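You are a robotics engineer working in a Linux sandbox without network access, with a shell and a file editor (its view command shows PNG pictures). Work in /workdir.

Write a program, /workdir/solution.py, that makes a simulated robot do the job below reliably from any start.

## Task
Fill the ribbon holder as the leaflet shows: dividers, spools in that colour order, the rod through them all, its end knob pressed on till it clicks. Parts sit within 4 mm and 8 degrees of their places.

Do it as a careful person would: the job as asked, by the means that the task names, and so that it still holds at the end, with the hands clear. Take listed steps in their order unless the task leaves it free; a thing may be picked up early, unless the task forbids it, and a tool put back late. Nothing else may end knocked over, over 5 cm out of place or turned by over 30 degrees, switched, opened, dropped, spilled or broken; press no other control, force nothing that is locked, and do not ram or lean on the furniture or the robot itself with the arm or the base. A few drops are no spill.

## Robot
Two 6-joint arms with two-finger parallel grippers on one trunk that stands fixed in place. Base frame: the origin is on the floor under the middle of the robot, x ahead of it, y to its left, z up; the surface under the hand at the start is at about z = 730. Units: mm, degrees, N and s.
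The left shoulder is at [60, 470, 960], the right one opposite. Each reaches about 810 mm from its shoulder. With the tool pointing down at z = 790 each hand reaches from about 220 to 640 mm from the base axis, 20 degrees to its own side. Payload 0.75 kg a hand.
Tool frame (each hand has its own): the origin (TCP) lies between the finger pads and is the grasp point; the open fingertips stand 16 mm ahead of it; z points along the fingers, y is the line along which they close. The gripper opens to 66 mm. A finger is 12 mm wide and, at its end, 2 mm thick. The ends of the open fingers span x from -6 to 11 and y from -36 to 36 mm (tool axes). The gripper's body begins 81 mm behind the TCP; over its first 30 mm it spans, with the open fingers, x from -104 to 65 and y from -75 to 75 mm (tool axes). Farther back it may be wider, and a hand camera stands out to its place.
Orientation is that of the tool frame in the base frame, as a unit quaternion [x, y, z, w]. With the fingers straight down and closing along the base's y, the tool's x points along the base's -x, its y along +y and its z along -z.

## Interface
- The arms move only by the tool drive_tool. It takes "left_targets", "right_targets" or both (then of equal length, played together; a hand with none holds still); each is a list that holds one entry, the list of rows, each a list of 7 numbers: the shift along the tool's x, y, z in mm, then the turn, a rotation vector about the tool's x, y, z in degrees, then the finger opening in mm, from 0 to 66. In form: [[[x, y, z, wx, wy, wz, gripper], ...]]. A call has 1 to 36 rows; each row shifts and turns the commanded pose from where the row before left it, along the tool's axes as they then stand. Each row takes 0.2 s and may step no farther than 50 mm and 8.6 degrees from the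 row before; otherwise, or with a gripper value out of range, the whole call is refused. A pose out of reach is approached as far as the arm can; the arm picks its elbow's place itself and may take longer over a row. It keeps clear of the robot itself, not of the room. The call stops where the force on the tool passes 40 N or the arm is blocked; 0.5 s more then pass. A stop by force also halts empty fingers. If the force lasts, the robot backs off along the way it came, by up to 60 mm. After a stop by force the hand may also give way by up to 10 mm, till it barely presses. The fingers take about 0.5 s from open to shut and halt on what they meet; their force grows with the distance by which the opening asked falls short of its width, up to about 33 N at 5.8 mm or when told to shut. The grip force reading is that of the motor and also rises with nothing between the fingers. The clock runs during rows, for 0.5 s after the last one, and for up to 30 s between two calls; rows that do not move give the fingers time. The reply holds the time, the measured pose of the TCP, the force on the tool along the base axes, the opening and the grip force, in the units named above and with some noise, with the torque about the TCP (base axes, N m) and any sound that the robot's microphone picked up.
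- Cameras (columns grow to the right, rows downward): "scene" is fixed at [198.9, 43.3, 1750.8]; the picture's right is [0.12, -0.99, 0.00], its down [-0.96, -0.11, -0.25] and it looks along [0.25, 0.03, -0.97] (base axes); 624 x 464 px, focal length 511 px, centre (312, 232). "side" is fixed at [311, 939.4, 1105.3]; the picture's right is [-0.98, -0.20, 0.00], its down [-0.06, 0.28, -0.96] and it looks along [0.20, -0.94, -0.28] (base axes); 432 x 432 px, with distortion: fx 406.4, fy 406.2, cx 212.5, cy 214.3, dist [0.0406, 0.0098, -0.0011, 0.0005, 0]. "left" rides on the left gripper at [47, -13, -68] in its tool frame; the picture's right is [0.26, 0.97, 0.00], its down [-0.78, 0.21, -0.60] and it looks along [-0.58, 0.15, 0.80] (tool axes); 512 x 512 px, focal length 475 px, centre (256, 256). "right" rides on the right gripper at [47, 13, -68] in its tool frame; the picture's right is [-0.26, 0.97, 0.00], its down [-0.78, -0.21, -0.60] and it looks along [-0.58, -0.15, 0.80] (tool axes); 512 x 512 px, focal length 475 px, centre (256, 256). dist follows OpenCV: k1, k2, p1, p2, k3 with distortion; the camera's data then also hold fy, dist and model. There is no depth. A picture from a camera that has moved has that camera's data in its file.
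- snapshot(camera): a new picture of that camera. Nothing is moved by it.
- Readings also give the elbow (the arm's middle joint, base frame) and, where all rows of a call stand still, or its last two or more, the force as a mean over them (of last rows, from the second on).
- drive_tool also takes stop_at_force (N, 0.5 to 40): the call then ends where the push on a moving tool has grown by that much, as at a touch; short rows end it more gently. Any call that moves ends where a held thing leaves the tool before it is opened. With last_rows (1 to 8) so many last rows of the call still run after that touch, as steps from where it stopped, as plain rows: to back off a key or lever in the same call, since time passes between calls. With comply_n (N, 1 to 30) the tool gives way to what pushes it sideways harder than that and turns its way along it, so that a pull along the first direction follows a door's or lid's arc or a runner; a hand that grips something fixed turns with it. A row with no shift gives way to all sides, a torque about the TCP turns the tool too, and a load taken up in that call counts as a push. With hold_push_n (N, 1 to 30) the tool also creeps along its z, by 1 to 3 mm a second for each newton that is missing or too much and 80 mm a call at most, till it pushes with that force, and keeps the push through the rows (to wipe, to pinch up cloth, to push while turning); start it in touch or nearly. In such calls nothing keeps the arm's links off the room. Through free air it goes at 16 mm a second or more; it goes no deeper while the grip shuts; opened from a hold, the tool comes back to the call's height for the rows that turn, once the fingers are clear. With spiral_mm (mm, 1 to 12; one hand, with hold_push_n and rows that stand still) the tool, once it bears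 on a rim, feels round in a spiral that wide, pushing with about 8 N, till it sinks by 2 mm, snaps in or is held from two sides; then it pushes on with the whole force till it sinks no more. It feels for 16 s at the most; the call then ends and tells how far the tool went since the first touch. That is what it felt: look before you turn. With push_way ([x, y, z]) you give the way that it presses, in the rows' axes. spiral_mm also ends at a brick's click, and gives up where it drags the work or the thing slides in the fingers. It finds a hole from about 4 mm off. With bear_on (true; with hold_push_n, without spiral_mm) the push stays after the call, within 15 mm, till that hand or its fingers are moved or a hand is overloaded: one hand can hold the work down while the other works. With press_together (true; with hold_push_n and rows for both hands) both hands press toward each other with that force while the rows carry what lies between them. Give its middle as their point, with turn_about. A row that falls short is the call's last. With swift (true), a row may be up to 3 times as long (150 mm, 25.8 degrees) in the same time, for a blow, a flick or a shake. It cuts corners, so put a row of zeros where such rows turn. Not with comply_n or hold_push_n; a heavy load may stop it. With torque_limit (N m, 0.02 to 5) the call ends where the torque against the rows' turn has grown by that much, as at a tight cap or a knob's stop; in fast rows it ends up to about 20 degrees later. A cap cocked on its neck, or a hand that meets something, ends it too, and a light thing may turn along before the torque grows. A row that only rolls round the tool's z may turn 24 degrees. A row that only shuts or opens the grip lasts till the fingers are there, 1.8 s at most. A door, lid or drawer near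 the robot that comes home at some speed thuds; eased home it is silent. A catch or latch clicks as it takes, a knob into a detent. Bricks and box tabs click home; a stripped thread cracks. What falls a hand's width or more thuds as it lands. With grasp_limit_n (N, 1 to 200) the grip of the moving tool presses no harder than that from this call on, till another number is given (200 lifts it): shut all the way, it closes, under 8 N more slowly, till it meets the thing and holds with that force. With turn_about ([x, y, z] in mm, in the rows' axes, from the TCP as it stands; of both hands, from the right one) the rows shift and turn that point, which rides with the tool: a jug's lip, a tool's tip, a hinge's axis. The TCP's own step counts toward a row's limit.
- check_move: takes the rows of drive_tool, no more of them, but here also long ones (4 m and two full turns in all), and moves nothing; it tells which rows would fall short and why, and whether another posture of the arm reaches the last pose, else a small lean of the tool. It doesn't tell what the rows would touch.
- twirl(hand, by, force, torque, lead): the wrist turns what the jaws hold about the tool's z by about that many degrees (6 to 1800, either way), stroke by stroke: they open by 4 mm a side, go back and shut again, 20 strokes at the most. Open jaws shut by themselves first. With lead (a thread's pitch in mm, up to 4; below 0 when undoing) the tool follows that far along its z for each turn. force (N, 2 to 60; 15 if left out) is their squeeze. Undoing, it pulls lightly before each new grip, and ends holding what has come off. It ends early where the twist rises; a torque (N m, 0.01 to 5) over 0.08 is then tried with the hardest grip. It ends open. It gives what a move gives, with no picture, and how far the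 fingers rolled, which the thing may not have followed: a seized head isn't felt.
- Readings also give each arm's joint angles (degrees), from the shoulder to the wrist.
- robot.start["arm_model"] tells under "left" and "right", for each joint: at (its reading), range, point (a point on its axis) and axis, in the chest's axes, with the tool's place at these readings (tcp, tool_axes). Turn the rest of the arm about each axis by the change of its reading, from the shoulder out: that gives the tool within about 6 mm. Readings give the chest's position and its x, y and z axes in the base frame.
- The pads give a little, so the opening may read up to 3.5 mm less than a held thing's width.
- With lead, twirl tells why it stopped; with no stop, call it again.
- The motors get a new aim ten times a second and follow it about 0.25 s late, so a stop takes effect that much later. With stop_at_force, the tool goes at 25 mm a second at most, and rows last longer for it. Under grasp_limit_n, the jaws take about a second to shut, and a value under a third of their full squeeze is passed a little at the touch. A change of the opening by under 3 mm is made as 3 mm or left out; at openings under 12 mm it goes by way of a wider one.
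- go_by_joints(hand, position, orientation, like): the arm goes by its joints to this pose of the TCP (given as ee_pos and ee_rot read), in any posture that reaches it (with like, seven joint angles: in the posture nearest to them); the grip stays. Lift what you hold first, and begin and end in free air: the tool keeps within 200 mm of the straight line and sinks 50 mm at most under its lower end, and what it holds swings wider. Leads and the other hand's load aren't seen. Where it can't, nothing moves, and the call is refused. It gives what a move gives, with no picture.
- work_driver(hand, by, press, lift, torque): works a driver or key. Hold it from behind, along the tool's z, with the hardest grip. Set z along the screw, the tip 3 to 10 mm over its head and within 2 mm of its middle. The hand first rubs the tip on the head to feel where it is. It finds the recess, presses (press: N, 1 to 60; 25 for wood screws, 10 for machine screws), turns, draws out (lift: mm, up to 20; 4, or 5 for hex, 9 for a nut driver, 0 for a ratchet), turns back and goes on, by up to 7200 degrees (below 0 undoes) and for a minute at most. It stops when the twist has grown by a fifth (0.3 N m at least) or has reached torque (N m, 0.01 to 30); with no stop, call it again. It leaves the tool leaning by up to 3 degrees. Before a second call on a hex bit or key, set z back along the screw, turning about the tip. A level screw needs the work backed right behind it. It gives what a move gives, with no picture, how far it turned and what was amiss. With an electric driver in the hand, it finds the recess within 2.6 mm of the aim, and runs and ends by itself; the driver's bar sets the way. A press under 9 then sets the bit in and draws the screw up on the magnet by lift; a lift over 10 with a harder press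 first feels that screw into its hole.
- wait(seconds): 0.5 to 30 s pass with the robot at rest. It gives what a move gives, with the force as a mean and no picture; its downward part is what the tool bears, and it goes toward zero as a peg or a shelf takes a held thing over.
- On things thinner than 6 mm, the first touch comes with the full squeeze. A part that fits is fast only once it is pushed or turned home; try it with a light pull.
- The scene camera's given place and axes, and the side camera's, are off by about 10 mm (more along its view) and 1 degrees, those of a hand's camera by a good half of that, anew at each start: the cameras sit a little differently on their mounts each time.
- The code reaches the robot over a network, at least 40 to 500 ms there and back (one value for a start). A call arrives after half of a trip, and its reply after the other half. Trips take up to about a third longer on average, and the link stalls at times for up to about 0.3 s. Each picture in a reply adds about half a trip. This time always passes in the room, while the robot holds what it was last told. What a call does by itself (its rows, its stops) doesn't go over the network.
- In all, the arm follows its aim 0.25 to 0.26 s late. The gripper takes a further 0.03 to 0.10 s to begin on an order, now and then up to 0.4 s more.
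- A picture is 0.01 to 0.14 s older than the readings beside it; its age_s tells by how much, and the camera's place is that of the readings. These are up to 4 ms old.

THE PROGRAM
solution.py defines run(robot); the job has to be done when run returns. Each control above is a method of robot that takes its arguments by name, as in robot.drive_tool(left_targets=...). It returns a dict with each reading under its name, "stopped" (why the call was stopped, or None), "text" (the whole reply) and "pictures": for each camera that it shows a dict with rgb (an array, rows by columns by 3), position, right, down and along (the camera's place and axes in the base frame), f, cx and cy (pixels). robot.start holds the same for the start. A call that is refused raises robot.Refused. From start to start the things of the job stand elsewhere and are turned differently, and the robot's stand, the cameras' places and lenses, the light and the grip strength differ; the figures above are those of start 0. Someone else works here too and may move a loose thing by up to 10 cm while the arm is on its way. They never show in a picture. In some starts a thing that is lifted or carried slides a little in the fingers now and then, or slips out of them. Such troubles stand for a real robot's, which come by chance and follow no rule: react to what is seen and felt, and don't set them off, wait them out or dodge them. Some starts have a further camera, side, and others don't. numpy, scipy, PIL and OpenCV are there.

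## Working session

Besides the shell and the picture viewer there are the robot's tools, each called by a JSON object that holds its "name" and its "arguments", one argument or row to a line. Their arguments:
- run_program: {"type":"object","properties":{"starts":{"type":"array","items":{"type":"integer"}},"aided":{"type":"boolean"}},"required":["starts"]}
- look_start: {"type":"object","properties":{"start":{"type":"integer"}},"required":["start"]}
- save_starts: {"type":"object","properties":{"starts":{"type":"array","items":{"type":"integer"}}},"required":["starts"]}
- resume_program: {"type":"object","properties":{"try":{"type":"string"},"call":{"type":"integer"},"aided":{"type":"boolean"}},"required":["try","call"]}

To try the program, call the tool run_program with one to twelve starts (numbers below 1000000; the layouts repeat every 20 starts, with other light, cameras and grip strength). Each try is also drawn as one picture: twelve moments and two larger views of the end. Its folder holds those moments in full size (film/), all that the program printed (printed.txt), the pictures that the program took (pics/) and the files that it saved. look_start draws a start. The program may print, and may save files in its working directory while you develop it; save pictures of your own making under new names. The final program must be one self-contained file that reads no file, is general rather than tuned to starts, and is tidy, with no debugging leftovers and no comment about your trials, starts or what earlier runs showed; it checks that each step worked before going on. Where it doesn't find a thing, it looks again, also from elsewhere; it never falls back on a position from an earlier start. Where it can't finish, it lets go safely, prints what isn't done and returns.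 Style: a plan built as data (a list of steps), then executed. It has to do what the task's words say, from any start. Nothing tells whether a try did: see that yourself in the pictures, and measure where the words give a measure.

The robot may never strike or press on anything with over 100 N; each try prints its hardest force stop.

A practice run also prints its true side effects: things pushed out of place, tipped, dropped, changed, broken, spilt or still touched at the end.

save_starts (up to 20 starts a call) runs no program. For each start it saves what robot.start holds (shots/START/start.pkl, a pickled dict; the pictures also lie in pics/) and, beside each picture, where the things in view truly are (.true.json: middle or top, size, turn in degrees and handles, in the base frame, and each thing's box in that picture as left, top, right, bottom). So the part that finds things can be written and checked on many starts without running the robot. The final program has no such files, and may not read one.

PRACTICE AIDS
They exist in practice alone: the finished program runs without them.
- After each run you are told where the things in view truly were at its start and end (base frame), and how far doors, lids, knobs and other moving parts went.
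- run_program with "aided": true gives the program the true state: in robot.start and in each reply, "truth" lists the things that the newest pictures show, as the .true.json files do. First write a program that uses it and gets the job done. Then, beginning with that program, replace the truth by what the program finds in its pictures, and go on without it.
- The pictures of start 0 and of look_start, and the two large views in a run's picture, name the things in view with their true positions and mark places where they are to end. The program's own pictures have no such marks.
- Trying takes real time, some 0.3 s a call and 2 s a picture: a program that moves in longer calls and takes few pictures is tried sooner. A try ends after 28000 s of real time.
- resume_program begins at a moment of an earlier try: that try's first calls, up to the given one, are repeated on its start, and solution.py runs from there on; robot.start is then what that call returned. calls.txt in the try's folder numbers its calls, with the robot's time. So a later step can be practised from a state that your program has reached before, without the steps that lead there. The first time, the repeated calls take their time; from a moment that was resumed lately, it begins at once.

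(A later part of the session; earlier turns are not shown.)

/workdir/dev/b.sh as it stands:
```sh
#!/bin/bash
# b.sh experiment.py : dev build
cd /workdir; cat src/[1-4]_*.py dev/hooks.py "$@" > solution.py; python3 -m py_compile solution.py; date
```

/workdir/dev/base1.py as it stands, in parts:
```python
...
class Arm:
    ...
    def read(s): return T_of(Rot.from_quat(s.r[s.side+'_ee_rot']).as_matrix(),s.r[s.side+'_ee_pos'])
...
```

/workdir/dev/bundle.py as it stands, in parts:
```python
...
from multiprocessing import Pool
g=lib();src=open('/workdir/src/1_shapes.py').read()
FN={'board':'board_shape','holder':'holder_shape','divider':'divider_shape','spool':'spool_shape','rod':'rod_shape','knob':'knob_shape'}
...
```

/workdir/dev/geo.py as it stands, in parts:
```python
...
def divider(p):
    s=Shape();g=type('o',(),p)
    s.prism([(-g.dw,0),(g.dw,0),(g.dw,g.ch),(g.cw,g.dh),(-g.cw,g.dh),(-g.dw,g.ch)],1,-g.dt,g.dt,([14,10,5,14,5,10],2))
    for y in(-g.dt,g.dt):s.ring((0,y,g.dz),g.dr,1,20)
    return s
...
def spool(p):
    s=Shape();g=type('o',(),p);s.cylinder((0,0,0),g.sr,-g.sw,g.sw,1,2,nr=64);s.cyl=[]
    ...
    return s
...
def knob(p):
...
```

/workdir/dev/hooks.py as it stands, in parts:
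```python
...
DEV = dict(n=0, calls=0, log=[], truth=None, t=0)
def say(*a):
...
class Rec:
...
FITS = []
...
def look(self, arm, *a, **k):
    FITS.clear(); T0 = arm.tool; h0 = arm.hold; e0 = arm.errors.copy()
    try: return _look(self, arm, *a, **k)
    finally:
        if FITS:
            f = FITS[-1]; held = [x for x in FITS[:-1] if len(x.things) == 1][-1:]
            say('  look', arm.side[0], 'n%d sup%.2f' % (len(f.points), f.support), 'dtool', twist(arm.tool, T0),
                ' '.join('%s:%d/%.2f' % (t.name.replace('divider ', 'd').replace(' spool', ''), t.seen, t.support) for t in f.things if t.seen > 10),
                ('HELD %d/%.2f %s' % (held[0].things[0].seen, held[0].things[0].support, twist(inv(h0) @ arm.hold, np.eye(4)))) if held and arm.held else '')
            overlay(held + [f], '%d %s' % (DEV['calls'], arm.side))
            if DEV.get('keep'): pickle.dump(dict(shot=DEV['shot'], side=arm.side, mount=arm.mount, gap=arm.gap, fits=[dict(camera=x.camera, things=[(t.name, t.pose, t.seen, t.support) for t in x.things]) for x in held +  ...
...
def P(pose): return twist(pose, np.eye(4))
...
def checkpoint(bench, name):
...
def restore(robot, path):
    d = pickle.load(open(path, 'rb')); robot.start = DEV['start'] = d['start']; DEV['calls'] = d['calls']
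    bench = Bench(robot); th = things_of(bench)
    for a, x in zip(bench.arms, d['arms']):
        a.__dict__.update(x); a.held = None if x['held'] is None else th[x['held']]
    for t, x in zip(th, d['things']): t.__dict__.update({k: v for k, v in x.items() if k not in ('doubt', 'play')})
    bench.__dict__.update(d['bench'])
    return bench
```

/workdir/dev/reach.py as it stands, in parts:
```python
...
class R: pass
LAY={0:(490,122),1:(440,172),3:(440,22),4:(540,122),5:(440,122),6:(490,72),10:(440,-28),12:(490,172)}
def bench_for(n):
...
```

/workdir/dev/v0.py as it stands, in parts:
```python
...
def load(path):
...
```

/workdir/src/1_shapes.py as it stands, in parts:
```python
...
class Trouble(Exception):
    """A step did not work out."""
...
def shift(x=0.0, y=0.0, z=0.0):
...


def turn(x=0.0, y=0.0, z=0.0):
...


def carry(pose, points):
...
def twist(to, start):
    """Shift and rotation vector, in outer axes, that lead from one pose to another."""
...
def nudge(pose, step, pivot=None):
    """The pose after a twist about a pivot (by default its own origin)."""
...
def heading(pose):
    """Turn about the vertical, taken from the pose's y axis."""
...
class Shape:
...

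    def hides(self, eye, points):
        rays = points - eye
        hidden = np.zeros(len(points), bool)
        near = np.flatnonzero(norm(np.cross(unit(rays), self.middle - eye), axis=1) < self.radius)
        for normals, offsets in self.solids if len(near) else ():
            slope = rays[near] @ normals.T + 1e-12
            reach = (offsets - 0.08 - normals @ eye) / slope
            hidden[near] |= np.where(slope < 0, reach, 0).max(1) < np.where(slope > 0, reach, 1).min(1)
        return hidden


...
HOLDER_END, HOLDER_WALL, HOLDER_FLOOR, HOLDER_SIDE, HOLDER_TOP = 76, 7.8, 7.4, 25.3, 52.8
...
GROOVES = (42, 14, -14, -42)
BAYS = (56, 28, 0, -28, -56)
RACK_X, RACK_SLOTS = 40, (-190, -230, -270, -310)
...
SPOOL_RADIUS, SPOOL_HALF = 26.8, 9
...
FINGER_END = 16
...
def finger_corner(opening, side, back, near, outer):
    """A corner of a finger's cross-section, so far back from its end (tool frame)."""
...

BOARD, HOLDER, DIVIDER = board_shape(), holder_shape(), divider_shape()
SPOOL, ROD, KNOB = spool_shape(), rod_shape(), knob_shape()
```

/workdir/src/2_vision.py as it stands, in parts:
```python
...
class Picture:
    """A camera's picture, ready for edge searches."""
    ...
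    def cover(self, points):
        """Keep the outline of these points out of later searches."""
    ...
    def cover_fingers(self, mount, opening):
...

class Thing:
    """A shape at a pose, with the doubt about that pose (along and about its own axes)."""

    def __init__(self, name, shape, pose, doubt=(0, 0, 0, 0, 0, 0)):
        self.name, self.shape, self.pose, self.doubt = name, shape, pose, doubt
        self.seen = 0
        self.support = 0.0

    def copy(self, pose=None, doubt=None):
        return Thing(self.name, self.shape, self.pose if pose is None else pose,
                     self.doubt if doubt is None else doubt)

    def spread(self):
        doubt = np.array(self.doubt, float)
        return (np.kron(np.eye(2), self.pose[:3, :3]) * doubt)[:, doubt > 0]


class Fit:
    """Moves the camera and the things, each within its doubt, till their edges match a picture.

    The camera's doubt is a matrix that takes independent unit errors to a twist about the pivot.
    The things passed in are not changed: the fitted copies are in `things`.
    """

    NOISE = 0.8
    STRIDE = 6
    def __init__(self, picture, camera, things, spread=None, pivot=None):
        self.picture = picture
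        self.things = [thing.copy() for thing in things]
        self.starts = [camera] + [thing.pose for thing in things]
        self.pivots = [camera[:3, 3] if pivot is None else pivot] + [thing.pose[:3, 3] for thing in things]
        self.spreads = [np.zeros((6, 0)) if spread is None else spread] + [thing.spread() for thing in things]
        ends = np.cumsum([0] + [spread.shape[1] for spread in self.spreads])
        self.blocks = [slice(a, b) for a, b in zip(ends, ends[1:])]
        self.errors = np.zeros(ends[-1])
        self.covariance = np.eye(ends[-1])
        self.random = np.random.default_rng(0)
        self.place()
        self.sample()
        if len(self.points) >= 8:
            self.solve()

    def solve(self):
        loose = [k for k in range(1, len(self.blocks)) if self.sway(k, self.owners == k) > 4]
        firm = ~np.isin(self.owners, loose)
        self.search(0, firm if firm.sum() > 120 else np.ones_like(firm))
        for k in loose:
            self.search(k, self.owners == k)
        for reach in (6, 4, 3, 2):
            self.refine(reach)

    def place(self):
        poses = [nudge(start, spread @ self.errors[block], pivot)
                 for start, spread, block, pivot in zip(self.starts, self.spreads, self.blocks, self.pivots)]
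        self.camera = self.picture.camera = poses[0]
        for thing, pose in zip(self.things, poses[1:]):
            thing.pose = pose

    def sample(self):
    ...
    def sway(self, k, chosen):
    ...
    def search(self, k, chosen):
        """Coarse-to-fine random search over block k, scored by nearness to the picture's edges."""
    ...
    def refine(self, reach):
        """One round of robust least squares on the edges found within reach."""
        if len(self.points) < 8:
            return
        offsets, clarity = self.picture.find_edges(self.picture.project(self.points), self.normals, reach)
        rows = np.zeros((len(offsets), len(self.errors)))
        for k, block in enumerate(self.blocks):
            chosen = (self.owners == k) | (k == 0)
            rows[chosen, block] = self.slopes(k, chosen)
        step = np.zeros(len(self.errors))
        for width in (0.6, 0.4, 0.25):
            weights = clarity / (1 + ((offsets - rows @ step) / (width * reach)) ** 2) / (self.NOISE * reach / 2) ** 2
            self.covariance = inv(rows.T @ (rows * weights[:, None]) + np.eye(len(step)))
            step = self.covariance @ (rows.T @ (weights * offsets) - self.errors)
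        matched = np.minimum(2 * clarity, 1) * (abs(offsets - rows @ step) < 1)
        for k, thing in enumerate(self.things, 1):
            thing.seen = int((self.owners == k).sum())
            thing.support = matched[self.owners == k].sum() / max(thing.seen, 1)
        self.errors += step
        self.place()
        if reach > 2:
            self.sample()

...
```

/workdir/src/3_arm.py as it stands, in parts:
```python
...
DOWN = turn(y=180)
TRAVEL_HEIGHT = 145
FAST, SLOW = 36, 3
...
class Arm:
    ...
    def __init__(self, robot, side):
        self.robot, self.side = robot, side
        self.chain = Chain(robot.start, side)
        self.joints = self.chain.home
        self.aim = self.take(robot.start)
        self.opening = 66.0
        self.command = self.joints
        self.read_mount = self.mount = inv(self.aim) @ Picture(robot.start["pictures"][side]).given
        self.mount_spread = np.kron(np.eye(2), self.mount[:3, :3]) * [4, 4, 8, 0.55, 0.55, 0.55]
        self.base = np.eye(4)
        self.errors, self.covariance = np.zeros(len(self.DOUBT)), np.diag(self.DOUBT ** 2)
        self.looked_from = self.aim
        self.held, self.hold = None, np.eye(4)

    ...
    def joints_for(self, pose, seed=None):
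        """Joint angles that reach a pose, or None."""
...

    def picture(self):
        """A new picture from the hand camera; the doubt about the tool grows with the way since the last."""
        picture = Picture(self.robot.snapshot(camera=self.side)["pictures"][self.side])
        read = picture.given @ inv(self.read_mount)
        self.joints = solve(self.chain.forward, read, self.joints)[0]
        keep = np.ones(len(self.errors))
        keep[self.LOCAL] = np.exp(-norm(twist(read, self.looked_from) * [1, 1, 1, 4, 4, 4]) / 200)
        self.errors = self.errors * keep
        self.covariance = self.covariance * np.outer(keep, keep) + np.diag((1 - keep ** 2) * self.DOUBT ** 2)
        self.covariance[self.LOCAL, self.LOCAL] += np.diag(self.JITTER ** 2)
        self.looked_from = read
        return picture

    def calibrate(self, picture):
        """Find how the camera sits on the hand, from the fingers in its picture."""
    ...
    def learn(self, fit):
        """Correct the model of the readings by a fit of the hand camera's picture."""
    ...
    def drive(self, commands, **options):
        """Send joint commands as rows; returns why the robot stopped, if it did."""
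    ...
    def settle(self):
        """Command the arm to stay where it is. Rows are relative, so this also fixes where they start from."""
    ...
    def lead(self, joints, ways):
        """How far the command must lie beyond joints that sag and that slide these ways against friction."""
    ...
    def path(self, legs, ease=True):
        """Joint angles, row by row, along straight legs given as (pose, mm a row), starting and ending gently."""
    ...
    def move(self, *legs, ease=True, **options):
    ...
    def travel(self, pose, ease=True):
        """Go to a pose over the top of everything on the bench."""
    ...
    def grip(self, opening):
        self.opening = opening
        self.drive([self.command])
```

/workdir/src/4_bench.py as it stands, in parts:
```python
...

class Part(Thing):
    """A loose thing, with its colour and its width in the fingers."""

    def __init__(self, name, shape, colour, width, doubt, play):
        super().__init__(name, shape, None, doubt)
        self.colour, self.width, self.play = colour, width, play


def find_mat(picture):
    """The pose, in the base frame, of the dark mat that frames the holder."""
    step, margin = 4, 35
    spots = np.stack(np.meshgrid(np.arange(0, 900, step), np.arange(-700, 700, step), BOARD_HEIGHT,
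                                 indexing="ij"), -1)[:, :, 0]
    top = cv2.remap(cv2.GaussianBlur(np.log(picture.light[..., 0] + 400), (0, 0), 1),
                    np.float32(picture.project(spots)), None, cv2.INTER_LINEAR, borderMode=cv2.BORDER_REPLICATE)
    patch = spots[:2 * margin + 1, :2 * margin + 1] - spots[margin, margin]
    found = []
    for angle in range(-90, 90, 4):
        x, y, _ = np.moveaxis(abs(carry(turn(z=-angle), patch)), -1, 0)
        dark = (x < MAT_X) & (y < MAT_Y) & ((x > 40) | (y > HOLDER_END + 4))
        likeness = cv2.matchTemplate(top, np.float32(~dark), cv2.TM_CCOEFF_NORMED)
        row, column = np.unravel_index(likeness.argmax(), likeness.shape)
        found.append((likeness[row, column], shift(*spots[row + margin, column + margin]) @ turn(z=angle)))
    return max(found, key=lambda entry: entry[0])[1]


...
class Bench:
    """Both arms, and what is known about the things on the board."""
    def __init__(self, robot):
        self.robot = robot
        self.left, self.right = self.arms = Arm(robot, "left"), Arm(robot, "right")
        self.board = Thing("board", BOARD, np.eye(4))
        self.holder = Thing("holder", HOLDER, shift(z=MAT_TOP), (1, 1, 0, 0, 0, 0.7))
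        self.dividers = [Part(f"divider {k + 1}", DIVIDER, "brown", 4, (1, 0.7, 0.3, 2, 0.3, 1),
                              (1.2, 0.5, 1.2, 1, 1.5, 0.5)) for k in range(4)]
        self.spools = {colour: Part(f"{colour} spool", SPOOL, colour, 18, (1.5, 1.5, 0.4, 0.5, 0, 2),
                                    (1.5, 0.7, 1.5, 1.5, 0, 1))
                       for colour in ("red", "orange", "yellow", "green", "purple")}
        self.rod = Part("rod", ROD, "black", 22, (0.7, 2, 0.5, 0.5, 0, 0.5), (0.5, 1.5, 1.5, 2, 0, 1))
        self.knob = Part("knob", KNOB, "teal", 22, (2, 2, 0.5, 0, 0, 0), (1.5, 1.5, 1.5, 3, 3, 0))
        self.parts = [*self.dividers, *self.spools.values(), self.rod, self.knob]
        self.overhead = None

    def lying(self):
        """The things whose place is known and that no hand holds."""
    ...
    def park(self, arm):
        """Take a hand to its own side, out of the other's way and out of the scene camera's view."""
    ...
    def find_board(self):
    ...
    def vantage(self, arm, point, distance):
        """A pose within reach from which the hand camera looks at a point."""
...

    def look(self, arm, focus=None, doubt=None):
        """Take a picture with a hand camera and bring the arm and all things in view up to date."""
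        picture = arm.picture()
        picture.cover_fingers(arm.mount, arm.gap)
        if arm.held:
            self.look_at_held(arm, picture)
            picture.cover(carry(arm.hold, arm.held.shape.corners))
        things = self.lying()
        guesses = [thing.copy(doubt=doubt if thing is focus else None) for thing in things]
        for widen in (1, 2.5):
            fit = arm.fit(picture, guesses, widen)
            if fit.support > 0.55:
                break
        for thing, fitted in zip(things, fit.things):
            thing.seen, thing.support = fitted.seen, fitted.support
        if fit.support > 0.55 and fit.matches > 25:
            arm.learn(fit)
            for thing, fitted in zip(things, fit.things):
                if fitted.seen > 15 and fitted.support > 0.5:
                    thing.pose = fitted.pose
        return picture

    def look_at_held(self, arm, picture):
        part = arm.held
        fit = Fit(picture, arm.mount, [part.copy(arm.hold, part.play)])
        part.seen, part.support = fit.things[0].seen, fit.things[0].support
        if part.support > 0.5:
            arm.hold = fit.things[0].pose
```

```bash
cd /workdir; python3 - <<'E'
s=open('src/1_shapes.py').read()
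s=s.replace('''    def hides(self, eye, points):''','''    def meets(self, points, margin):
        points = points[norm(points - self.middle, axis=1) < self.radius + margin]
        return any((points @ normals.T < offsets + margin).all(1).any() for normals, offsets in self.solids)

    def hides(self, eye, points):''')
s=s.replace('''BOARD, HOLDER, DIVIDER =''','''def hand_points(opening):
    """Points that outline the fingers, the camera and the gripper's body (tool frame)."""
    fingers = itertools.product((-1, 1), range(0, 90, 6), (0, 1), (0, 1))
    camera = itertools.product((35, 50, 65), (-28, 0, 28), (-66, -81))
    body = itertools.product(range(-104, 66, 13), range(-75, 76, 15), (-81,))
    return np.array([*(finger_corner(opening, *corner) for corner in fingers), *camera, *body], float)


BOARD, HOLDER, DIVIDER =''')
open('src/1_shapes.py','w').write(s)

s=open('src/2_vision.py').read()
a=s.index('class Thing:');b=s.index('class Fit:')
s=s[:a]+'''class Thing:
    """A shape at a pose, with the doubt about that pose.

    The doubt is given along and about the axes of the hinge, by default the thing's own.
    A thing that rides on another moves with it.
    """

    def __init__(self, name, shape, pose, doubt=(0, 0, 0, 0, 0, 0), hinge=None, rides_on=None):
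        self.name, self.shape, self.pose = name, shape, pose
        self.doubt, self.hinge, self.rides_on = np.array(doubt, float), hinge, rides_on
        self.seen = 0
        self.support = 0.0

    def copy(self, pose=None, doubt=None):
        return Thing(self.name, self.shape, self.pose if pose is None else pose,
                     self.doubt if doubt is None else doubt, self.hinge, self.rides_on)

    def spread(self):
        """The twists that unit errors give, and the point that they turn about."""
        hinge = self.pose if self.hinge is None else self.hinge
        return (np.kron(np.eye(2), hinge[:3, :3]) * self.doubt)[:, self.doubt > 0], hinge[:3, 3]


'''+s[b:]
s=s.replace('''        self.pivots = [camera[:3, 3] if pivot is None else pivot] + [thing.pose[:3, 3] for thing in things]
        self.spreads = [np.zeros((6, 0)) if spread is None else spread] + [thing.spread() for thing in things]
''','''        own = np.zeros((6, 0)) if spread is None else spread, camera[:3, 3] if pivot is None else pivot
        self.spreads, self.pivots = zip(own, *(thing.spread() for thing in things))
        self.moves = np.array([[False] + [mover is None or mover.name in (thing.name, thing.rides_on) for thing in things]
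                               for mover in [None, *things]])
''')
s=s.replace('''        loose = [k for k in range(1, len(self.blocks)) if self.sway(k, self.owners == k) > 4]
        firm = ~np.isin(self.owners, loose)
''','''        loose = [k for k in range(1, len(self.blocks)) if self.sway(k, self.moves[k, self.owners]) > 4]
        firm = ~self.moves[loose].any(0)[self.owners]
''')
s=s.replace("self.search(k, self.owners == k)","self.search(k, self.moves[k, self.owners])")
s=s.replace('''        poses = [nudge(start, spread @ self.errors[block], pivot)
                 for start, spread, block, pivot in zip(self.starts, self.spreads, self.blocks, self.pivots)]
        self.camera = self.picture.camera = poses[0]
        for thing, pose in zip(self.things, poses[1:]):
            thing.pose = pose
''','''        steps = [nudge(np.eye(4), spread @ self.errors[block], pivot)
                 for spread, block, pivot in zip(self.spreads, self.blocks, self.pivots)]
        self.camera = self.picture.camera = steps[0] @ self.starts[0]
        for k, thing in enumerate(self.things, 1):
            thing.pose = self.starts[k]
            for mover in np.flatnonzero(self.moves[:, k])[:0:-1]:
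                thing.pose = steps[mover] @ thing.pose
''')
s=s.replace("chosen = (self.owners == k) | (k == 0)","chosen = self.moves[k, self.owners]")
open('src/2_vision.py','w').write(s)

s=open('src/3_arm.py').read()
s=s.replace("TRAVEL_HEIGHT = 145","TRAVEL_HEIGHT = 140")
s=s.replace("self.held, self.hold = None, np.eye(4)","self.held, self.hold, self.grasped = None, np.eye(4), np.eye(4)")
s=s.replace('''    def picture(self):''','''    def comfort(self, pose):
        """How far the elbow is from straight, at a pose and on the way down to it."""
        low = self.joints_for(pose)
        high = None if low is None else self.joints_for(shift(z=max(TRAVEL_HEIGHT - pose[2, 3], 0)) @ pose, low)
        return 0 if high is None else min(low[2], high[2])

    def picture(self):''')
s=s.replace('''        self.opening = opening
        self.drive([self.command])''','''        """Stop pressing on anything, then move the fingers."""
        self.drive([self.joints + self.lead(self.joints, 0)])
        self.opening = opening
        self.drive([self.command])
''')
open('src/3_arm.py','w').write(s)

s=open('src/4_bench.py').read()
a=s.index('class Part(Thing)');b=s.index('def find_mat')
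s=s[:a]+'''class Part(Thing):
    """A loose thing, with its colour and its width in the fingers."""

    def __init__(self, name, shape, colour, width, doubt):
        super().__init__(name, shape, None, doubt)
        self.colour, self.width = colour, width


'''+s[b:]
a=s.index('        self.dividers = [Part');b=s.index('        self.parts = [')
s=s[:a]+'''        self.dividers = [Part(f"divider {k + 1}", DIVIDER, "brown", 4, (1, 0.7, 0, 0, 0, 1)) for k in range(4)]
        self.spools = {colour: Part(f"{colour} spool", SPOOL, colour, 18, (1.5, 1.5, 0, 0, 0, 2))
                       for colour in ("red", "orange", "yellow", "green", "purple")}
        self.rod = Part("rod", ROD, "black", 22, (0.7, 2, 0.5, 0.3, 0, 0.5))
        self.knob = Part("knob", KNOB, "teal", 22, (2, 2, 0, 0, 0, 0))
'''+s[b:]
a=s.index('    def look(self')
s=s[:a]+'''    def look(self, arm, focus=None, doubt=None):
        """Take a picture with a hand camera and bring the arm and all things in view up to date."""
        picture = arm.picture()
        picture.cover_fingers(arm.mount, arm.gap)
        if arm.held:
            self.look_at_held(arm, picture)
            picture.cover(carry(arm.hold, arm.held.shape.corners))
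        things = self.lying()
        guesses = [thing.copy(doubt=doubt if thing is focus else None) for thing in things]
        for widen in (1, 2.5):
            fit = arm.fit(picture, guesses, widen)
            if fit.support > 0.55:
                break
        trusted = fit.support > 0.55 and fit.matches > 25
        if trusted:
            arm.learn(fit)
        self.adopt(things, fit, trusted)
        return picture

    def adopt(self, things, fit, trusted):
        """Take over the fitted poses of the things that were seen well."""
        holder = self.holder.pose
        for thing, fitted in zip(things, fit.things):
            thing.seen, thing.support = fitted.seen, fitted.support * trusted
            if thing.seen > 15 and thing.support > 0.5:
                thing.pose = fitted.pose
            elif thing.rides_on:
                thing.pose = self.holder.pose @ inv(holder) @ thing.pose

    def look_at_held(self, arm, picture):
        """Find the held part between the pads, where it can slide and turn a little or, in a slip, a lot."""
        part = arm.held
        steady, slipped = (
            Fit(picture, arm.mount, [Thing(part.name, part.shape, arm.grasped, play, shift(z=8))]).things[0]
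            for play in ((0.5, 0.3, 0.5, 0.5, 1.5, 0.5), (4, 0.3, 4, 0.5, 8, 0.5)))
        if slipped.support > max(steady.support + 0.15, 0.6) and slipped.seen > 0.6 * steady.seen:
            steady, arm.grasped = slipped, slipped.pose
        part.seen, part.support = steady.seen, steady.support
        arm.hold = steady.pose if steady.support > 0.5 else arm.grasped
'''
open('src/4_bench.py','w').write(s)
E
cat > src/5_job.py <<'E'

# ------------------------------------------------------------------ handling

LEANS = (10, 15, 20, 25, 30, 35)
EASY_ELBOW, USABLE_ELBOW = 50, 37


def grips(part):
    """Poses of the tool in a part's frame, the best first."""
    if part.shape is ROD:
        return [shift(y=10) @ turn(z=-90) @ turn(y=-lean) @ DOWN @ shift(z=8 - FINGER_END) for lean in (25, 30, 35)]
    pinch = shift(-13, 0, 21) if part.shape is DIVIDER else shift(z=SPOOL_RADIUS - 9)
    return [pinch @ turn(y=-lean) @ DOWN @ shift(z=-FINGER_END) for lean in LEANS]


def likenesses(part):
    """Turns of a standing part that leave it looking the same."""
    return [turn(z=angle) for angle in ((0,) if part.shape is ROD else (0, 180))]


def stance(part):
    """The pose of a part that stands on the board's origin."""
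    return shift(z=SPOOL_RADIUS if part.shape is SPOOL else 0)


class Handler(Bench):
    """Takes parts from where they lie to where they are needed."""

    def free(self, points, margin, but):
        """Whether these points keep clear of the board and of what lies on it."""
        return points[:, 2].min() > -0.5 and not any(
            thing.shape.meets(carry(inv(thing.pose), points), margin) for thing in self.lying() if thing is not but)

    def carrier(self, part, start, end, elbow):
        """A hand that can take a part from one pose to another, the part's likeness to use, and the grip."""
        hand = hand_points(part.width + 26)
        for grip, likeness in itertools.product(grips(part), likenesses(part)):
            tools = start @ likeness @ grip, end @ grip
            ease, arm = max(((min(map(arm.comfort, tools)), arm) for arm in self.arms), key=lambda entry: entry[0])
            if ease > elbow and self.free(carry(tools[0], hand), 1, part):
                return arm, likeness, grip
        return None

    def spots(self, part):
        """Free places where a part can stand, those that lie best for both hands first."""
        middle = carry(self.left.base, (300, 0, 0))[1]
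        room = np.array(list(itertools.product(range(-33, 34, 6), range(-39, 40, 6), (3, 12))), float)
        for x, y in sorted(itertools.product((-178, -110, -40), range(-300, 301, 15)), key=lambda p: abs(p[1] - middle) + p[0]):
            if self.free(room + (x, y, 0), 3, part):
                yield shift(x, y) @ stance(part)

    def route(self, part, goal):
        """The first leg of a part's way to its goal, and the spot where that leg ends if it falls short."""
        for elbow in (EASY_ELBOW, USABLE_ELBOW):
            leg = self.carrier(part, part.pose, goal, elbow)
            if leg:
                return leg, None
        for elbow in (EASY_ELBOW, USABLE_ELBOW):
            for spot in itertools.islice(self.spots(part), 12):
                leg = self.carrier(part, spot, goal, USABLE_ELBOW) and self.carrier(part, part.pose, spot, elbow)
                if leg:
                    return leg, spot
        raise Trouble(f"the {part.name} cannot be brought to its place")

    def fetch(self, part, goal):
        """Get a part into a hand that reaches its goal, handing it over by way of the board if need be."""
        for _ in range(3):
            (arm, likeness, grip), spot = self.route(part, goal)
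            say('route', part.name, arm.side, 'lean %.0f' % np.degrees(np.arccos(-grip[2, 2])), None if spot is None else spot[:3, 3])  #dev
            part.pose = part.pose @ likeness
            self.pick(arm, part, grip)
            if spot is None:
                return arm
            self.set_down(arm, spot)
        raise Trouble(f"the {part.name} did not get within reach")

    def pick(self, arm, part, grip):
        self.park(self.right if arm is self.left else self.left)
        arm.opening = part.width + 30
        arm.travel(shift(z=40) @ part.pose @ grip)
        self.confirm(arm, part, 2 * part.doubt)
        for _ in range(3):
            arm.move((part.pose @ grip, 12))
            self.confirm(arm, part)
            miss = twist(inv(part.pose @ grip) @ arm.tool, np.eye(4))
            say('  miss', miss)  #dev
            if abs(miss[:3]).max() < 2:
                break
        tool = arm.tool
        arm.grip(0)
        say('  gap', arm.gap, arm.reply[arm.side + '_grip_force'], twist(inv(tool) @ arm.tool, np.eye(4)))  #dev
        if not part.width - min(4, part.width / 2) < arm.gap < part.width + 2:
            raise Trouble(f"the {part.name} was not gripped")
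        slide = twist(inv(arm.tool) @ part.pose @ grip, np.eye(4)) * [1, 0, 1, 0, 1, 0]
        arm.held, part.rides_on = part, None
        arm.hold = arm.grasped = nudge(np.eye(4), slide) @ inv(grip)
        arm.move((shift(z=20) @ arm.tool, 7), (shift(z=60) @ arm.tool, FAST), ease=False)

    def confirm(self, arm, part, doubt=None):
        self.look(arm, part, doubt)
        if part.seen < 15 or part.support < 0.5:
            raise Trouble(f"the {part.name} is not where it was expected")

    def lower(self, arm, place, depth):
        """Let the held part down on a place, in short steps that cannot press hard; returns the height left."""
        height = (inv(place) @ arm.tool @ arm.hold)[2, 3]
        while height > -depth + 1:
            target = max(height - 4.5, -depth) if height < 8 else 2
            arm.move((place @ shift(z=target) @ inv(arm.hold), 4), free=False)
            before, height = height, (inv(place) @ arm.tool @ arm.hold)[2, 3]
            say('  lower %.1f' % target, P(inv(place) @ arm.tool @ arm.hold), arm.force)  #dev
            if before - height < 0.5 * (before - target):
                break
        return height

    def release(self, arm, opening):
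        part = arm.held
        part.pose = arm.tool @ arm.hold
        arm.held = None
        arm.grip(opening)
        arm.move((shift(z=22) @ arm.tool, 7), (shift(z=40) @ arm.tool, FAST), ease=False)
        arm.opening = part.width + 40
        arm.drive([arm.command])

    def set_down(self, arm, spot):
        part = arm.held
        arm.travel(shift(z=10) @ spot @ inv(arm.hold))
        self.look(arm)
        self.lower(arm, spot, 6)
        self.release(arm, part.width + 30)
        part.pose = shift(*part.pose[:2, 3], spot[2, 3]) @ turn(z=heading(part.pose))
        before = part.pose  #dev
        self.confirm(arm, part, 2 * part.doubt)
        say('  stands', twist(part.pose, before))  #dev


# ------------------------------------------------------------------ the job

class Job(Handler):

    def get_ready(self):
        for arm in self.arms:
            arm.calibrate(Picture(self.robot.start["pictures"][arm.side]))
            arm.settle()
        self.find_board()
        for arm, point in ((self.left, (-30, 0, 0)), (self.right, (-50, -200, 0))):
            self.park(self.right if arm is self.left else self.left)
            arm.travel(self.vantage(arm, np.array(point, float), 280))
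            self.look(arm)

    def offset(self, arm, seat):
        """How the held part lies from a seat in the holder."""
        return twist(inv(self.holder.pose @ seat) @ arm.tool @ arm.hold, np.eye(4))

    def check_seated(self, arm, part, seat):
        part.rides_on = self.holder.name
        part.pose = self.holder.pose @ seat
        self.confirm(arm, part, (1.5, 1.5, 2, 2, 2 * (part.shape is DIVIDER), 2))
        off = twist(inv(self.holder.pose @ seat) @ part.pose, np.eye(4))
        say('SEATED', part.name, off, 'holder', P(self.holder.pose))  #dev
        if norm(off[:3]) > 3.5 or norm(off[3:]) > 7:
            raise Trouble(f"the {part.name} does not sit in its place")

    def slot_divider(self, divider, y):
        seat, mouth = shift(0, y, HOLDER_FLOOR), shift(0, y, HOLDER_SIDE)
        arm = self.fetch(divider, self.holder.pose @ seat)

        def over(x, y, z):
            return self.holder.pose @ mouth @ shift(x, y, z) @ inv(arm.hold)

        arm.travel(over(0, 0, 9))
        trim = np.zeros(2)
        for aim in ((0, 0), (0, 0), (-1, 0), (1, 0), (-0.5, 0.6), (-0.5, -0.6), (-1.8, 0), (1.8, 0)):
            self.look(arm)
            say('  over', self.offset(arm, mouth), 'hold', twist(arm.hold, arm.grasped))  #dev
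            arm.move((over(*aim - trim, 4), 6), (over(*aim - trim, -3.5), 3), free=False)
            landed = self.offset(arm, mouth)
            say('  PECK', aim, landed, arm.force)  #dev
            if landed[2] < -1 and self.lower(arm, self.holder.pose @ mouth @ shift(*landed[:2], -6), 1) < 1.5:
                break
            trim += 0.4 * (landed[:2] - aim)
            arm.move((shift(z=7 - self.offset(arm, mouth)[2]) @ arm.tool, 5))
        else:
            raise Trouble(f"the {divider.name} did not enter its grooves")
        self.lower(arm, self.holder.pose @ seat @ shift(*self.offset(arm, seat)[:2]), 1)
        self.release(arm, 16)
        self.check_seated(arm, divider, seat)

    def lay_spool(self, spool, y):
        seat = shift(0, y, HOLDER_FLOOR + SPOOL_RADIUS)
        arm = self.fetch(spool, self.holder.pose @ seat)
        arm.travel(self.holder.pose @ seat @ shift(z=54) @ inv(arm.hold))
        for height in (36, 8):
            self.look(arm)
            say('  over', self.offset(arm, seat), 'hold', twist(arm.hold, arm.grasped))  #dev
            arm.move(*[(self.holder.pose @ seat @ shift(z=z) @ inv(arm.hold), 5) for z in (height + 12, height)], free=False)
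            if self.offset(arm, seat)[2] > height + 4:
                raise Trouble(f"the {spool.name} did not enter its bay")
        self.look(arm)
        self.lower(arm, self.holder.pose @ seat, 0.5)
        self.release(arm, spool.width + 5)
        self.check_seated(arm, spool, seat)
E
cat > dev/j1.py <<'E'

def run(robot):
    robot = Rec(robot); DEV['keep'] = 1
    job = Job(robot); job.get_ready()
    for d, y in zip(job.dividers, GROOVES):
        job.slot_divider(d, y)
    checkpoint(job, 'div')
    for s, y in zip(job.spools.values(), BAYS):
        job.lay_spool(s, y)
    checkpoint(job, 'spools')
E
sed -i 's/\[1-4\]_/[1-9]_/' dev/b.sh
python3 - <<'E'
s=open('/workdir/dev/hooks.py').read()
s=s.replace("bench = Bench(robot); th","bench = Job(robot); th").replace("if k not in ('doubt', 'play')","if k not in ('doubt',)")
s=s.replace("held = [x for x in FITS[:-1] if len(x.things) == 1][-1:]","held = [x for x in FITS[:-1] if len(x.things) == 1]; held = [x for x in held if x.things[0].pose is arm.hold] or held[:1]")
s=s.replace("twist(inv(h0) @ arm.hold, np.eye(4))","twist(arm.hold, h0)")
open('/workdir/dev/hooks.py','w').write(s)
E
cat > dev/plan.py <<'E'
import sys;sys.path.insert(0,'/workdir/dev');from reach import *
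import reach
for n in LAY:
    r=R();r.start=pickle.load(open('/workdir/shots/%d/start.pkl'%n,'rb'));b=Job(r)
    for a in b.arms: a.base=shift(-LAY[n][0],-LAY[n][1],-739)
    for d,y in zip(b.dividers,RACK_SLOTS): d.pose=shift(40,y)
    for k,c in enumerate('green red purple yellow orange'.split()): b.spools[c].pose=shift(-110,-95-52*k,26.8)
    b.rod.pose=shift(-130,275,18.5);b.knob.pose=shift(-144,11)
    print('layout',n)
    for p,goal in [(d,shift(0,y,8)) for d,y in zip(b.dividers,GROOVES)]+[(s,shift(0,y,34.5)) for s,y in zip(b.spools.values(),BAYS)]+[(b.rod,shift(0,76,35))]:
        out=[];t=time.time()
        for _ in range(3):
            try: (a,l,gr),spot=b.route(p,goal)
            except Trouble as e: out.append(str(e));break
            out.append('%s %.0f%s'%(a.side[0],np.degrees(np.arccos(-gr[2,2])),' flip' if l[0,0]<0 else ''))
            if spot is None: break
            p.pose=spot;out.append(str(spot[:2,3]))
        p.pose=goal;print('  ',p.name,*out,'%.1fs'%(time.time()-t))
E
timeout 550 python3 dev/plan.py
```

```text
layout 0
   divider 1 r 20 [-178. -120.] l 10 1.6s
   divider 2 r 10 [-178. -120.] l 10 1.4s
   divider 3 r 10 [-178. -120.] l 10 1.4s
   divider 4 r 10 [-178. -120.] l 10 1.4s
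   red spool l 20 0.2s
   orange spool r 10 [-178. -120.] l 10 1.2s
   yellow spool r 10 [-178. -120.] l 10 1.2s
   green spool l 10 0.0s
   purple spool l 35 0.9s
   rod l 25 0.1s
layout 1
   divider 1 l 35 0.5s
   divider 2 r 10 [-178. -165.] l 10 1.3s
   divider 3 r 10 [-178. -165.] l 10 1.3s
   divider 4 r 10 [-178. -165.] l 10 1.2s
   red spool l 10 0.0s
   orange spool r 10 [-178. -165.] l 10 1.1s
   yellow spool l 25 0.7s
   green spool l 10 0.0s
   purple spool l 10 0.0s
   rod l 25 0.0s
layout 3
   divider 1 r 10 [-178.  -45.] l 10 1.0s
   divider 2 r 35 0.4s
   divider 3 r 20 0.2s
   divider 4 r 10 0.0s
   red spool r 10 [-178.  -45.] l 10 1.1s
   orange spool r 35 0.8s
   yellow spool r 30 0.3s
   green spool r 20 0.1s
   purple spool r 10 0.0s
   rod l 25 0.0s
layout 4
   divider 1 r 35 [-178. -120.] l 10 1.6s
   divider 2 r 25 [-178. -120.] l 10 1.5s
   divider 3 r 15 [-178. -120.] l 15 1.4s
   divider 4 r 10 [-178. -120.] l 20 1.4s
   red spool l 30 0.4s
   orange spool r 10 [-178. -120.] l 10 1.1s
   yellow spool r 10 [-178. -120.] l 15 1.2s
   green spool l 20 0.2s
   purple spool r 10 [-178. -120.] l 25 1.5s
   rod l 25 0.0s
layout 5
   divider 1 r 10 [-178. -120.] l 10 1.2s
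   divider 2 r 10 [-178. -120.] l 10 1.2s
   divider 3 r 10 [-178. -120.] l 10 1.2s
   divider 4 r 10 [-178. -120.] l 10 1.1s
   red spool l 10 0.0s
   orange spool r 10 [-178. -120.] l 10 1.1s
   yellow spool r 10 [-178. -120.] l 10 1.1s
   green spool l 10 0.0s
   purple spool l 25 0.6s
   rod l 25 0.0s
layout 6
   divider 1 r 10 [-178.  -75.] l 10 1.2s
   divider 2 r 10 [-178.  -75.] l 10 1.2s
   divider 3 r 10 [-178.  -75.] l 15 1.2s
   divider 4 r 35 0.9s
   red spool l 35 0.9s
   orange spool r 10 [-178.  -75.] l 10 1.1s
   yellow spool r 10 [-178.  -75.] l 10 1.1s
   green spool l 20 0.2s
   purple spool r 30 0.7s
   rod l 25 0.0s
layout 10
   divider 1 r 25 0.2s
   divider 2 r 15 0.1s
   divider 3 r 10 0.0s
   divider 4 r 10 0.0s
   red spool r 35 0.4s
   orange spool r 20 0.2s
   yellow spool r 10 0.0s
   green spool r 10 0.0s
   purple spool r 10 0.0s
   rod l 25 0.0s
layout 12
   divider 1 r 35 [-178. -165.] l 10 1.6s
   divider 2 r 25 [-178. -165.] l 10 1.4s
   divider 3 r 15 [-178. -165.] l 10 1.3s
   divider 4 r 10 [-178. -165.] l 10 1.2s
   red spool l 10 0.0s
   orange spool r 10 [-178. -165.] l 10 1.1s
   yellow spool l 35 0.8s
   green spool l 10 0.0s
   purple spool l 20 0.2s
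   rod l 25 0.0s
```

```bash
cd /workdir; dev/b.sh dev/j1.py
```

```text
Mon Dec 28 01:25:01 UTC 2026
```

{"name": "run_program", "arguments": {
  "starts": [0,3,4,10],
  "aided": true
}}

```text
start 0: the program crashed; ended at 206 s after 128 calls; force stops 0; side effects: none; picture: runs/015_start0/film.png
truly, at the start (base frame, mm): ribbon spool middle [380.0, -25.0, 765.0], turned 0.0 degrees; ribbon spool middle [380.0, -181.0, 765.0], turned 0.0 degrees; ribbon spool middle [380.0, -129.0, 765.0], turned 0.0 degrees; ribbon spool middle [380.0, 27.0, 765.0], turned 0.0 degrees; ribbon spool middle [380.0, -77.0, 765.0], turned 0.0 degrees; divider middle [530.0, -68.0, 759.0], turned -90.0 degrees; divider middle [530.0, -108.0, 759.0], turned -90.0 degrees; divider middle [530.0, -148.0, 759.0], turned -90.0 degrees; divider middle [530.0, -188.0, 759.0], turned -90.0 degrees; spool rod middle [360.0, 324.0, 757.0], turned -179.0 degrees; end knob middle [346.0, 133.0, 748.0], turned 7.0 degrees; ribbon work board middle [450.0, 122.0, 744.0], turned -90.0 degrees; ribbon holder middle [490.0, 122.0, 767.0], turned -90.0 degrees
truly, at the end (base frame, mm): ribbon spool middle [380.0, -25.0, 765.0], turned 0.0 degrees; ribbon spool middle [380.0, -181.0, 766.0], turned 0.0 degrees; ribbon spool middle [380.0, -129.0, 766.0], turned 0.0 degrees; ribbon spool middle [380.0, 27.0, 765.0], turned 0.0 degrees; ribbon spool middle [380.0, -77.0, 765.0], turned 0.0 degrees; divider middle [489.0, 163.0, 769.0], turned -89.0 degrees; divider middle [489.0, 135.0, 769.0], turned -90.0 degrees; divider middle [490.0, 107.0, 769.0], turned -90.0 degrees; divider middle [530.0, -188.0, 759.0], turned -90.0 degrees; spool rod middle [360.0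, 324.0, 757.0], turned -179.0 degrees; end knob middle [346.0, 133.0, 748.0], turned 7.0 degrees; ribbon holder middle [489.0, 121.0, 767.0], turned -90.0 degrees; ribbon work board middle [450.0, 122.0, 744.0], turned -90.0 degrees; ribbon holder leaflet middle [784.0, 212.0, 863.0], turned -100.0 degrees
Traceback (most recent call last):
  File "solution.py", line 1216, in run
    job.slot_divider(d, y)
    ~~~~~~~~~~~~~~~~^^^^^^
  File "solution.py", line 1128, in slot_divider
    self.check_seated(arm, divider, seat)
    ~~~~~~~~~~~~~~~~~^^^^^^^^^^^^^^^^^^^^
  File "solution.py", line 1103, in check_seated
    raise Trouble(f"the {part.name} does not sit in its place")
<run_path>.Trouble: the divider 3 does not sit in its place

start 3: the program ran to its end; ended at 361 s after 235 calls; force stops 0; side effects: none; picture: runs/015_start3/film.png
truly, at the start (base frame, mm): ribbon spool middle [330.0, -125.0, 765.0], turned 0.0 degrees; ribbon spool middle [330.0, -281.0, 765.0], turned 0.0 degrees; ribbon spool middle [330.0, -229.0, 765.0], turned 0.0 degrees; ribbon spool middle [330.0, -73.0, 765.0], turned 0.0 degrees; ribbon spool middle [330.0, -177.0, 765.0], turned 0.0 degrees; divider middle [480.0, -168.0, 759.0], turned -90.0 degrees; divider middle [480.0, -208.0, 759.0], turned -90.0 degrees; divider middle [480.0, -248.0, 759.0], turned -90.0 degrees; divider middle [480.0, -288.0, 759.0], turned -90.0 degrees; spool rod middle [310.0, 224.0, 757.0], turned -179.0 degrees; end knob middle [354.0, -19.0, 748.0], turned -73.0 degrees; ribbon holder middle [440.0, 22.0, 767.0], turned -90.0 degrees; ribbon work board middle [400.0, 22.0, 744.0], turned -90.0 degrees; ribbon holder leaflet middle [738.0, 3.0, 863.0], turned -103.0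 degrees
truly, at the end (base frame, mm): ribbon spool middle [442.0, 80.0, 775.0], turned -1.0 degrees; ribbon spool middle [443.0, 52.0, 775.0], turned -1.0 degrees; ribbon spool middle [443.0, 24.0, 775.0], turned -1.0 degrees; ribbon spool middle [442.0, -4.0, 775.0], turned 0.0 degrees; ribbon spool middle [443.0, -32.0, 775.0], turned -179.0 degrees; divider middle [442.0, 64.0, 769.0], turned -90.0 degrees; divider middle [441.0, 35.0, 769.0], turned -90.0 degrees; divider middle [440.0, 7.0, 769.0], turned -90.0 degrees; divider middle [441.0, -20.0, 769.0], turned -90.0 degrees; spool rod middle [310.0, 224.0, 757.0], turned -179.0 degrees; end knob middle [354.0, -19.0, 748.0], turned -73.0 degrees; ribbon holder middle [440.0, 22.0, 767.0], turned -90.0 degrees; ribbon work board middle [400.0, 22.0, 744.0], turned -90.0 degrees; leaf pane middle [396.0, 508.0, 739.0], turned 0.0 degrees; ribbon holder leaflet middle [738.0, 3.0, 863.0], turned -103.0 degrees; leaf pane middle [502.0, 496.0, 739.0], turned 144.0 degrees

start 4: the program ran to its end; ended at 526 s after 344 calls; force stops 0; side effects: none; picture: runs/015_start4/film.png
truly, at the start (base frame, mm): ribbon spool middle [430.0, -25.0, 765.0], turned 0.0 degrees; ribbon spool middle [430.0, -181.0, 765.0], turned 0.0 degrees; ribbon spool middle [430.0, -129.0, 765.0], turned 0.0 degrees; ribbon spool middle [430.0, 27.0, 765.0], turned 0.0 degrees; ribbon spool middle [430.0, -77.0, 765.0], turned 0.0 degrees; divider middle [580.0, -68.0, 759.0], turned -90.0 degrees; divider middle [580.0, -108.0, 759.0], turned -90.0 degrees; divider middle [580.0, -148.0, 759.0], turned -90.0 degrees; divider middle [580.0, -188.0, 759.0], turned -90.0 degrees; spool rod middle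 [410.0, 324.0, 757.0], turned -179.0 degrees; end knob middle [432.0, 172.0, 748.0], turned -152.0 degrees; ribbon work board middle [500.0, 122.0, 744.0], turned -90.0 degrees; ribbon holder middle [540.0, 122.0, 767.0], turned -90.0 degrees
truly, at the end (base frame, mm): ribbon spool middle [539.0, 180.0, 775.0], turned 2.0 degrees; ribbon spool middle [538.0, 150.0, 775.0], turned 0.0 degrees; ribbon spool middle [541.0, 122.0, 775.0], turned -180.0 degrees; ribbon spool middle [539.0, 97.0, 775.0], turned 2.0 degrees; ribbon spool middle [542.0, 64.0, 775.0], turned 0.0 degrees; divider middle [539.0, 164.0, 769.0], turned -90.0 degrees; divider middle [539.0, 136.0, 769.0], turned -90.0 degrees; divider middle [538.0, 109.0, 769.0], turned -90.0 degrees; divider middle [540.0, 80.0, 769.0], turned -89.0 degrees; spool rod middle [410.0, 324.0, 757.0], turned -179.0 degrees; end knob middle [432.0, 172.0, 748.0], turned -152.0 degrees; ribbon holder middle [539.0, 122.0, 767.0], turned -90.0 degrees; ribbon work board middle [500.0, 122.0, 744.0], turned -90.0 degrees; ribbon holder leaflet middle [824.0, 123.0, 863.0], turned -83.0 degrees

start 10: the program crashed; ended at 188 s after 115 calls; force stops 0; side effects: none; picture: runs/015_start10/film.png
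truly, at the start (base frame, mm): ribbon spool middle [330.0, -175.0, 765.0], turned 0.0 degrees; ribbon spool middle [330.0, -331.0, 765.0], turned 0.0 degrees; ribbon spool middle [330.0, -279.0, 765.0], turned 0.0 degrees; ribbon spool middle [330.0, -123.0, 765.0], turned 0.0 degrees; ribbon spool middle [330.0, -227.0, 765.0], turned 0.0 degrees; divider middle [480.0, -218.0, 759.0], turned -90.0 degrees; divider middle [480.0, -258.0, 759.0], turned -90.0 degrees; divider middle [480.0, -298.0, 759.0], turned -90.0 degrees; divider middle [480.0, -338.0, 759.0], turned -90.0 degrees; spool rod middle [310.0, 174.0, 757.0], turned -179.0 degrees; end knob middle [348.0, -66.0, 748.0], turned 163.0 degrees; ribbon holder middle [440.0, -28.0, 767.0], turned -90.0 degrees; ribbon work board middle [400.0, -28.0, 744.0], turned -90.0 degrees; ribbon holder leaflet middle [717.0, 8.0, 863.0], turned -86.0 degrees
truly, at the end (base frame, mm): ribbon spool middle [442.0, 32.0, 775.0], turned -1.0 degrees; ribbon spool middle [330.0, -331.0, 766.0], turned 0.0 degrees; ribbon spool middle [330.0, -279.0, 766.0], turned 0.0 degrees; ribbon spool middle [330.0, -123.0, 766.0], turned 0.0 degrees; ribbon spool middle [330.0, -227.0, 766.0], turned 0.0 degrees; divider middle [441.0, 17.0, 769.0], turned -91.0 degrees; divider middle [441.0, -11.0, 769.0], turned -91.0 degrees; divider middle [440.0, -39.0, 769.0], turned -91.0 degrees; divider middle [440.0, -67.0, 769.0], turned -91.0 degrees; spool rod middle [310.0, 174.0, 757.0], turned -179.0 degrees; end knob middle [348.0, -66.0, 748.0], turned 163.0 degrees; ribbon holder middle [440.0, -25.0, 767.0], turned -91.0 degrees; ribbon work board middle [400.0, -28.0, 744.0], turned -90.0 degrees; leaf pane middle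 [394.0, 542.0, 739.0], turned -94.0 degrees; leaf pane middle [396.0, 458.0, 739.0], turned 0.0 degrees; ribbon holder leaflet middle [717.0, 8.0, 863.0], turned -86.0 degrees
Traceback (most recent call last):
  File "solution.py", line 1219, in run
    job.lay_spool(s, y)
    ~~~~~~~~~~~~~^^^^^^
  File "solution.py", line 1143, in lay_spool
    self.check_seated(arm, spool, seat)
    ~~~~~~~~~~~~~~~~~^^^^^^^^^^^^^^^^^^
  File "solution.py", line 1103, in check_seated
    raise Trouble(f"the {part.name} does not sit in its place")
<run_path>.Trouble: the red spool does not sit in its place
```

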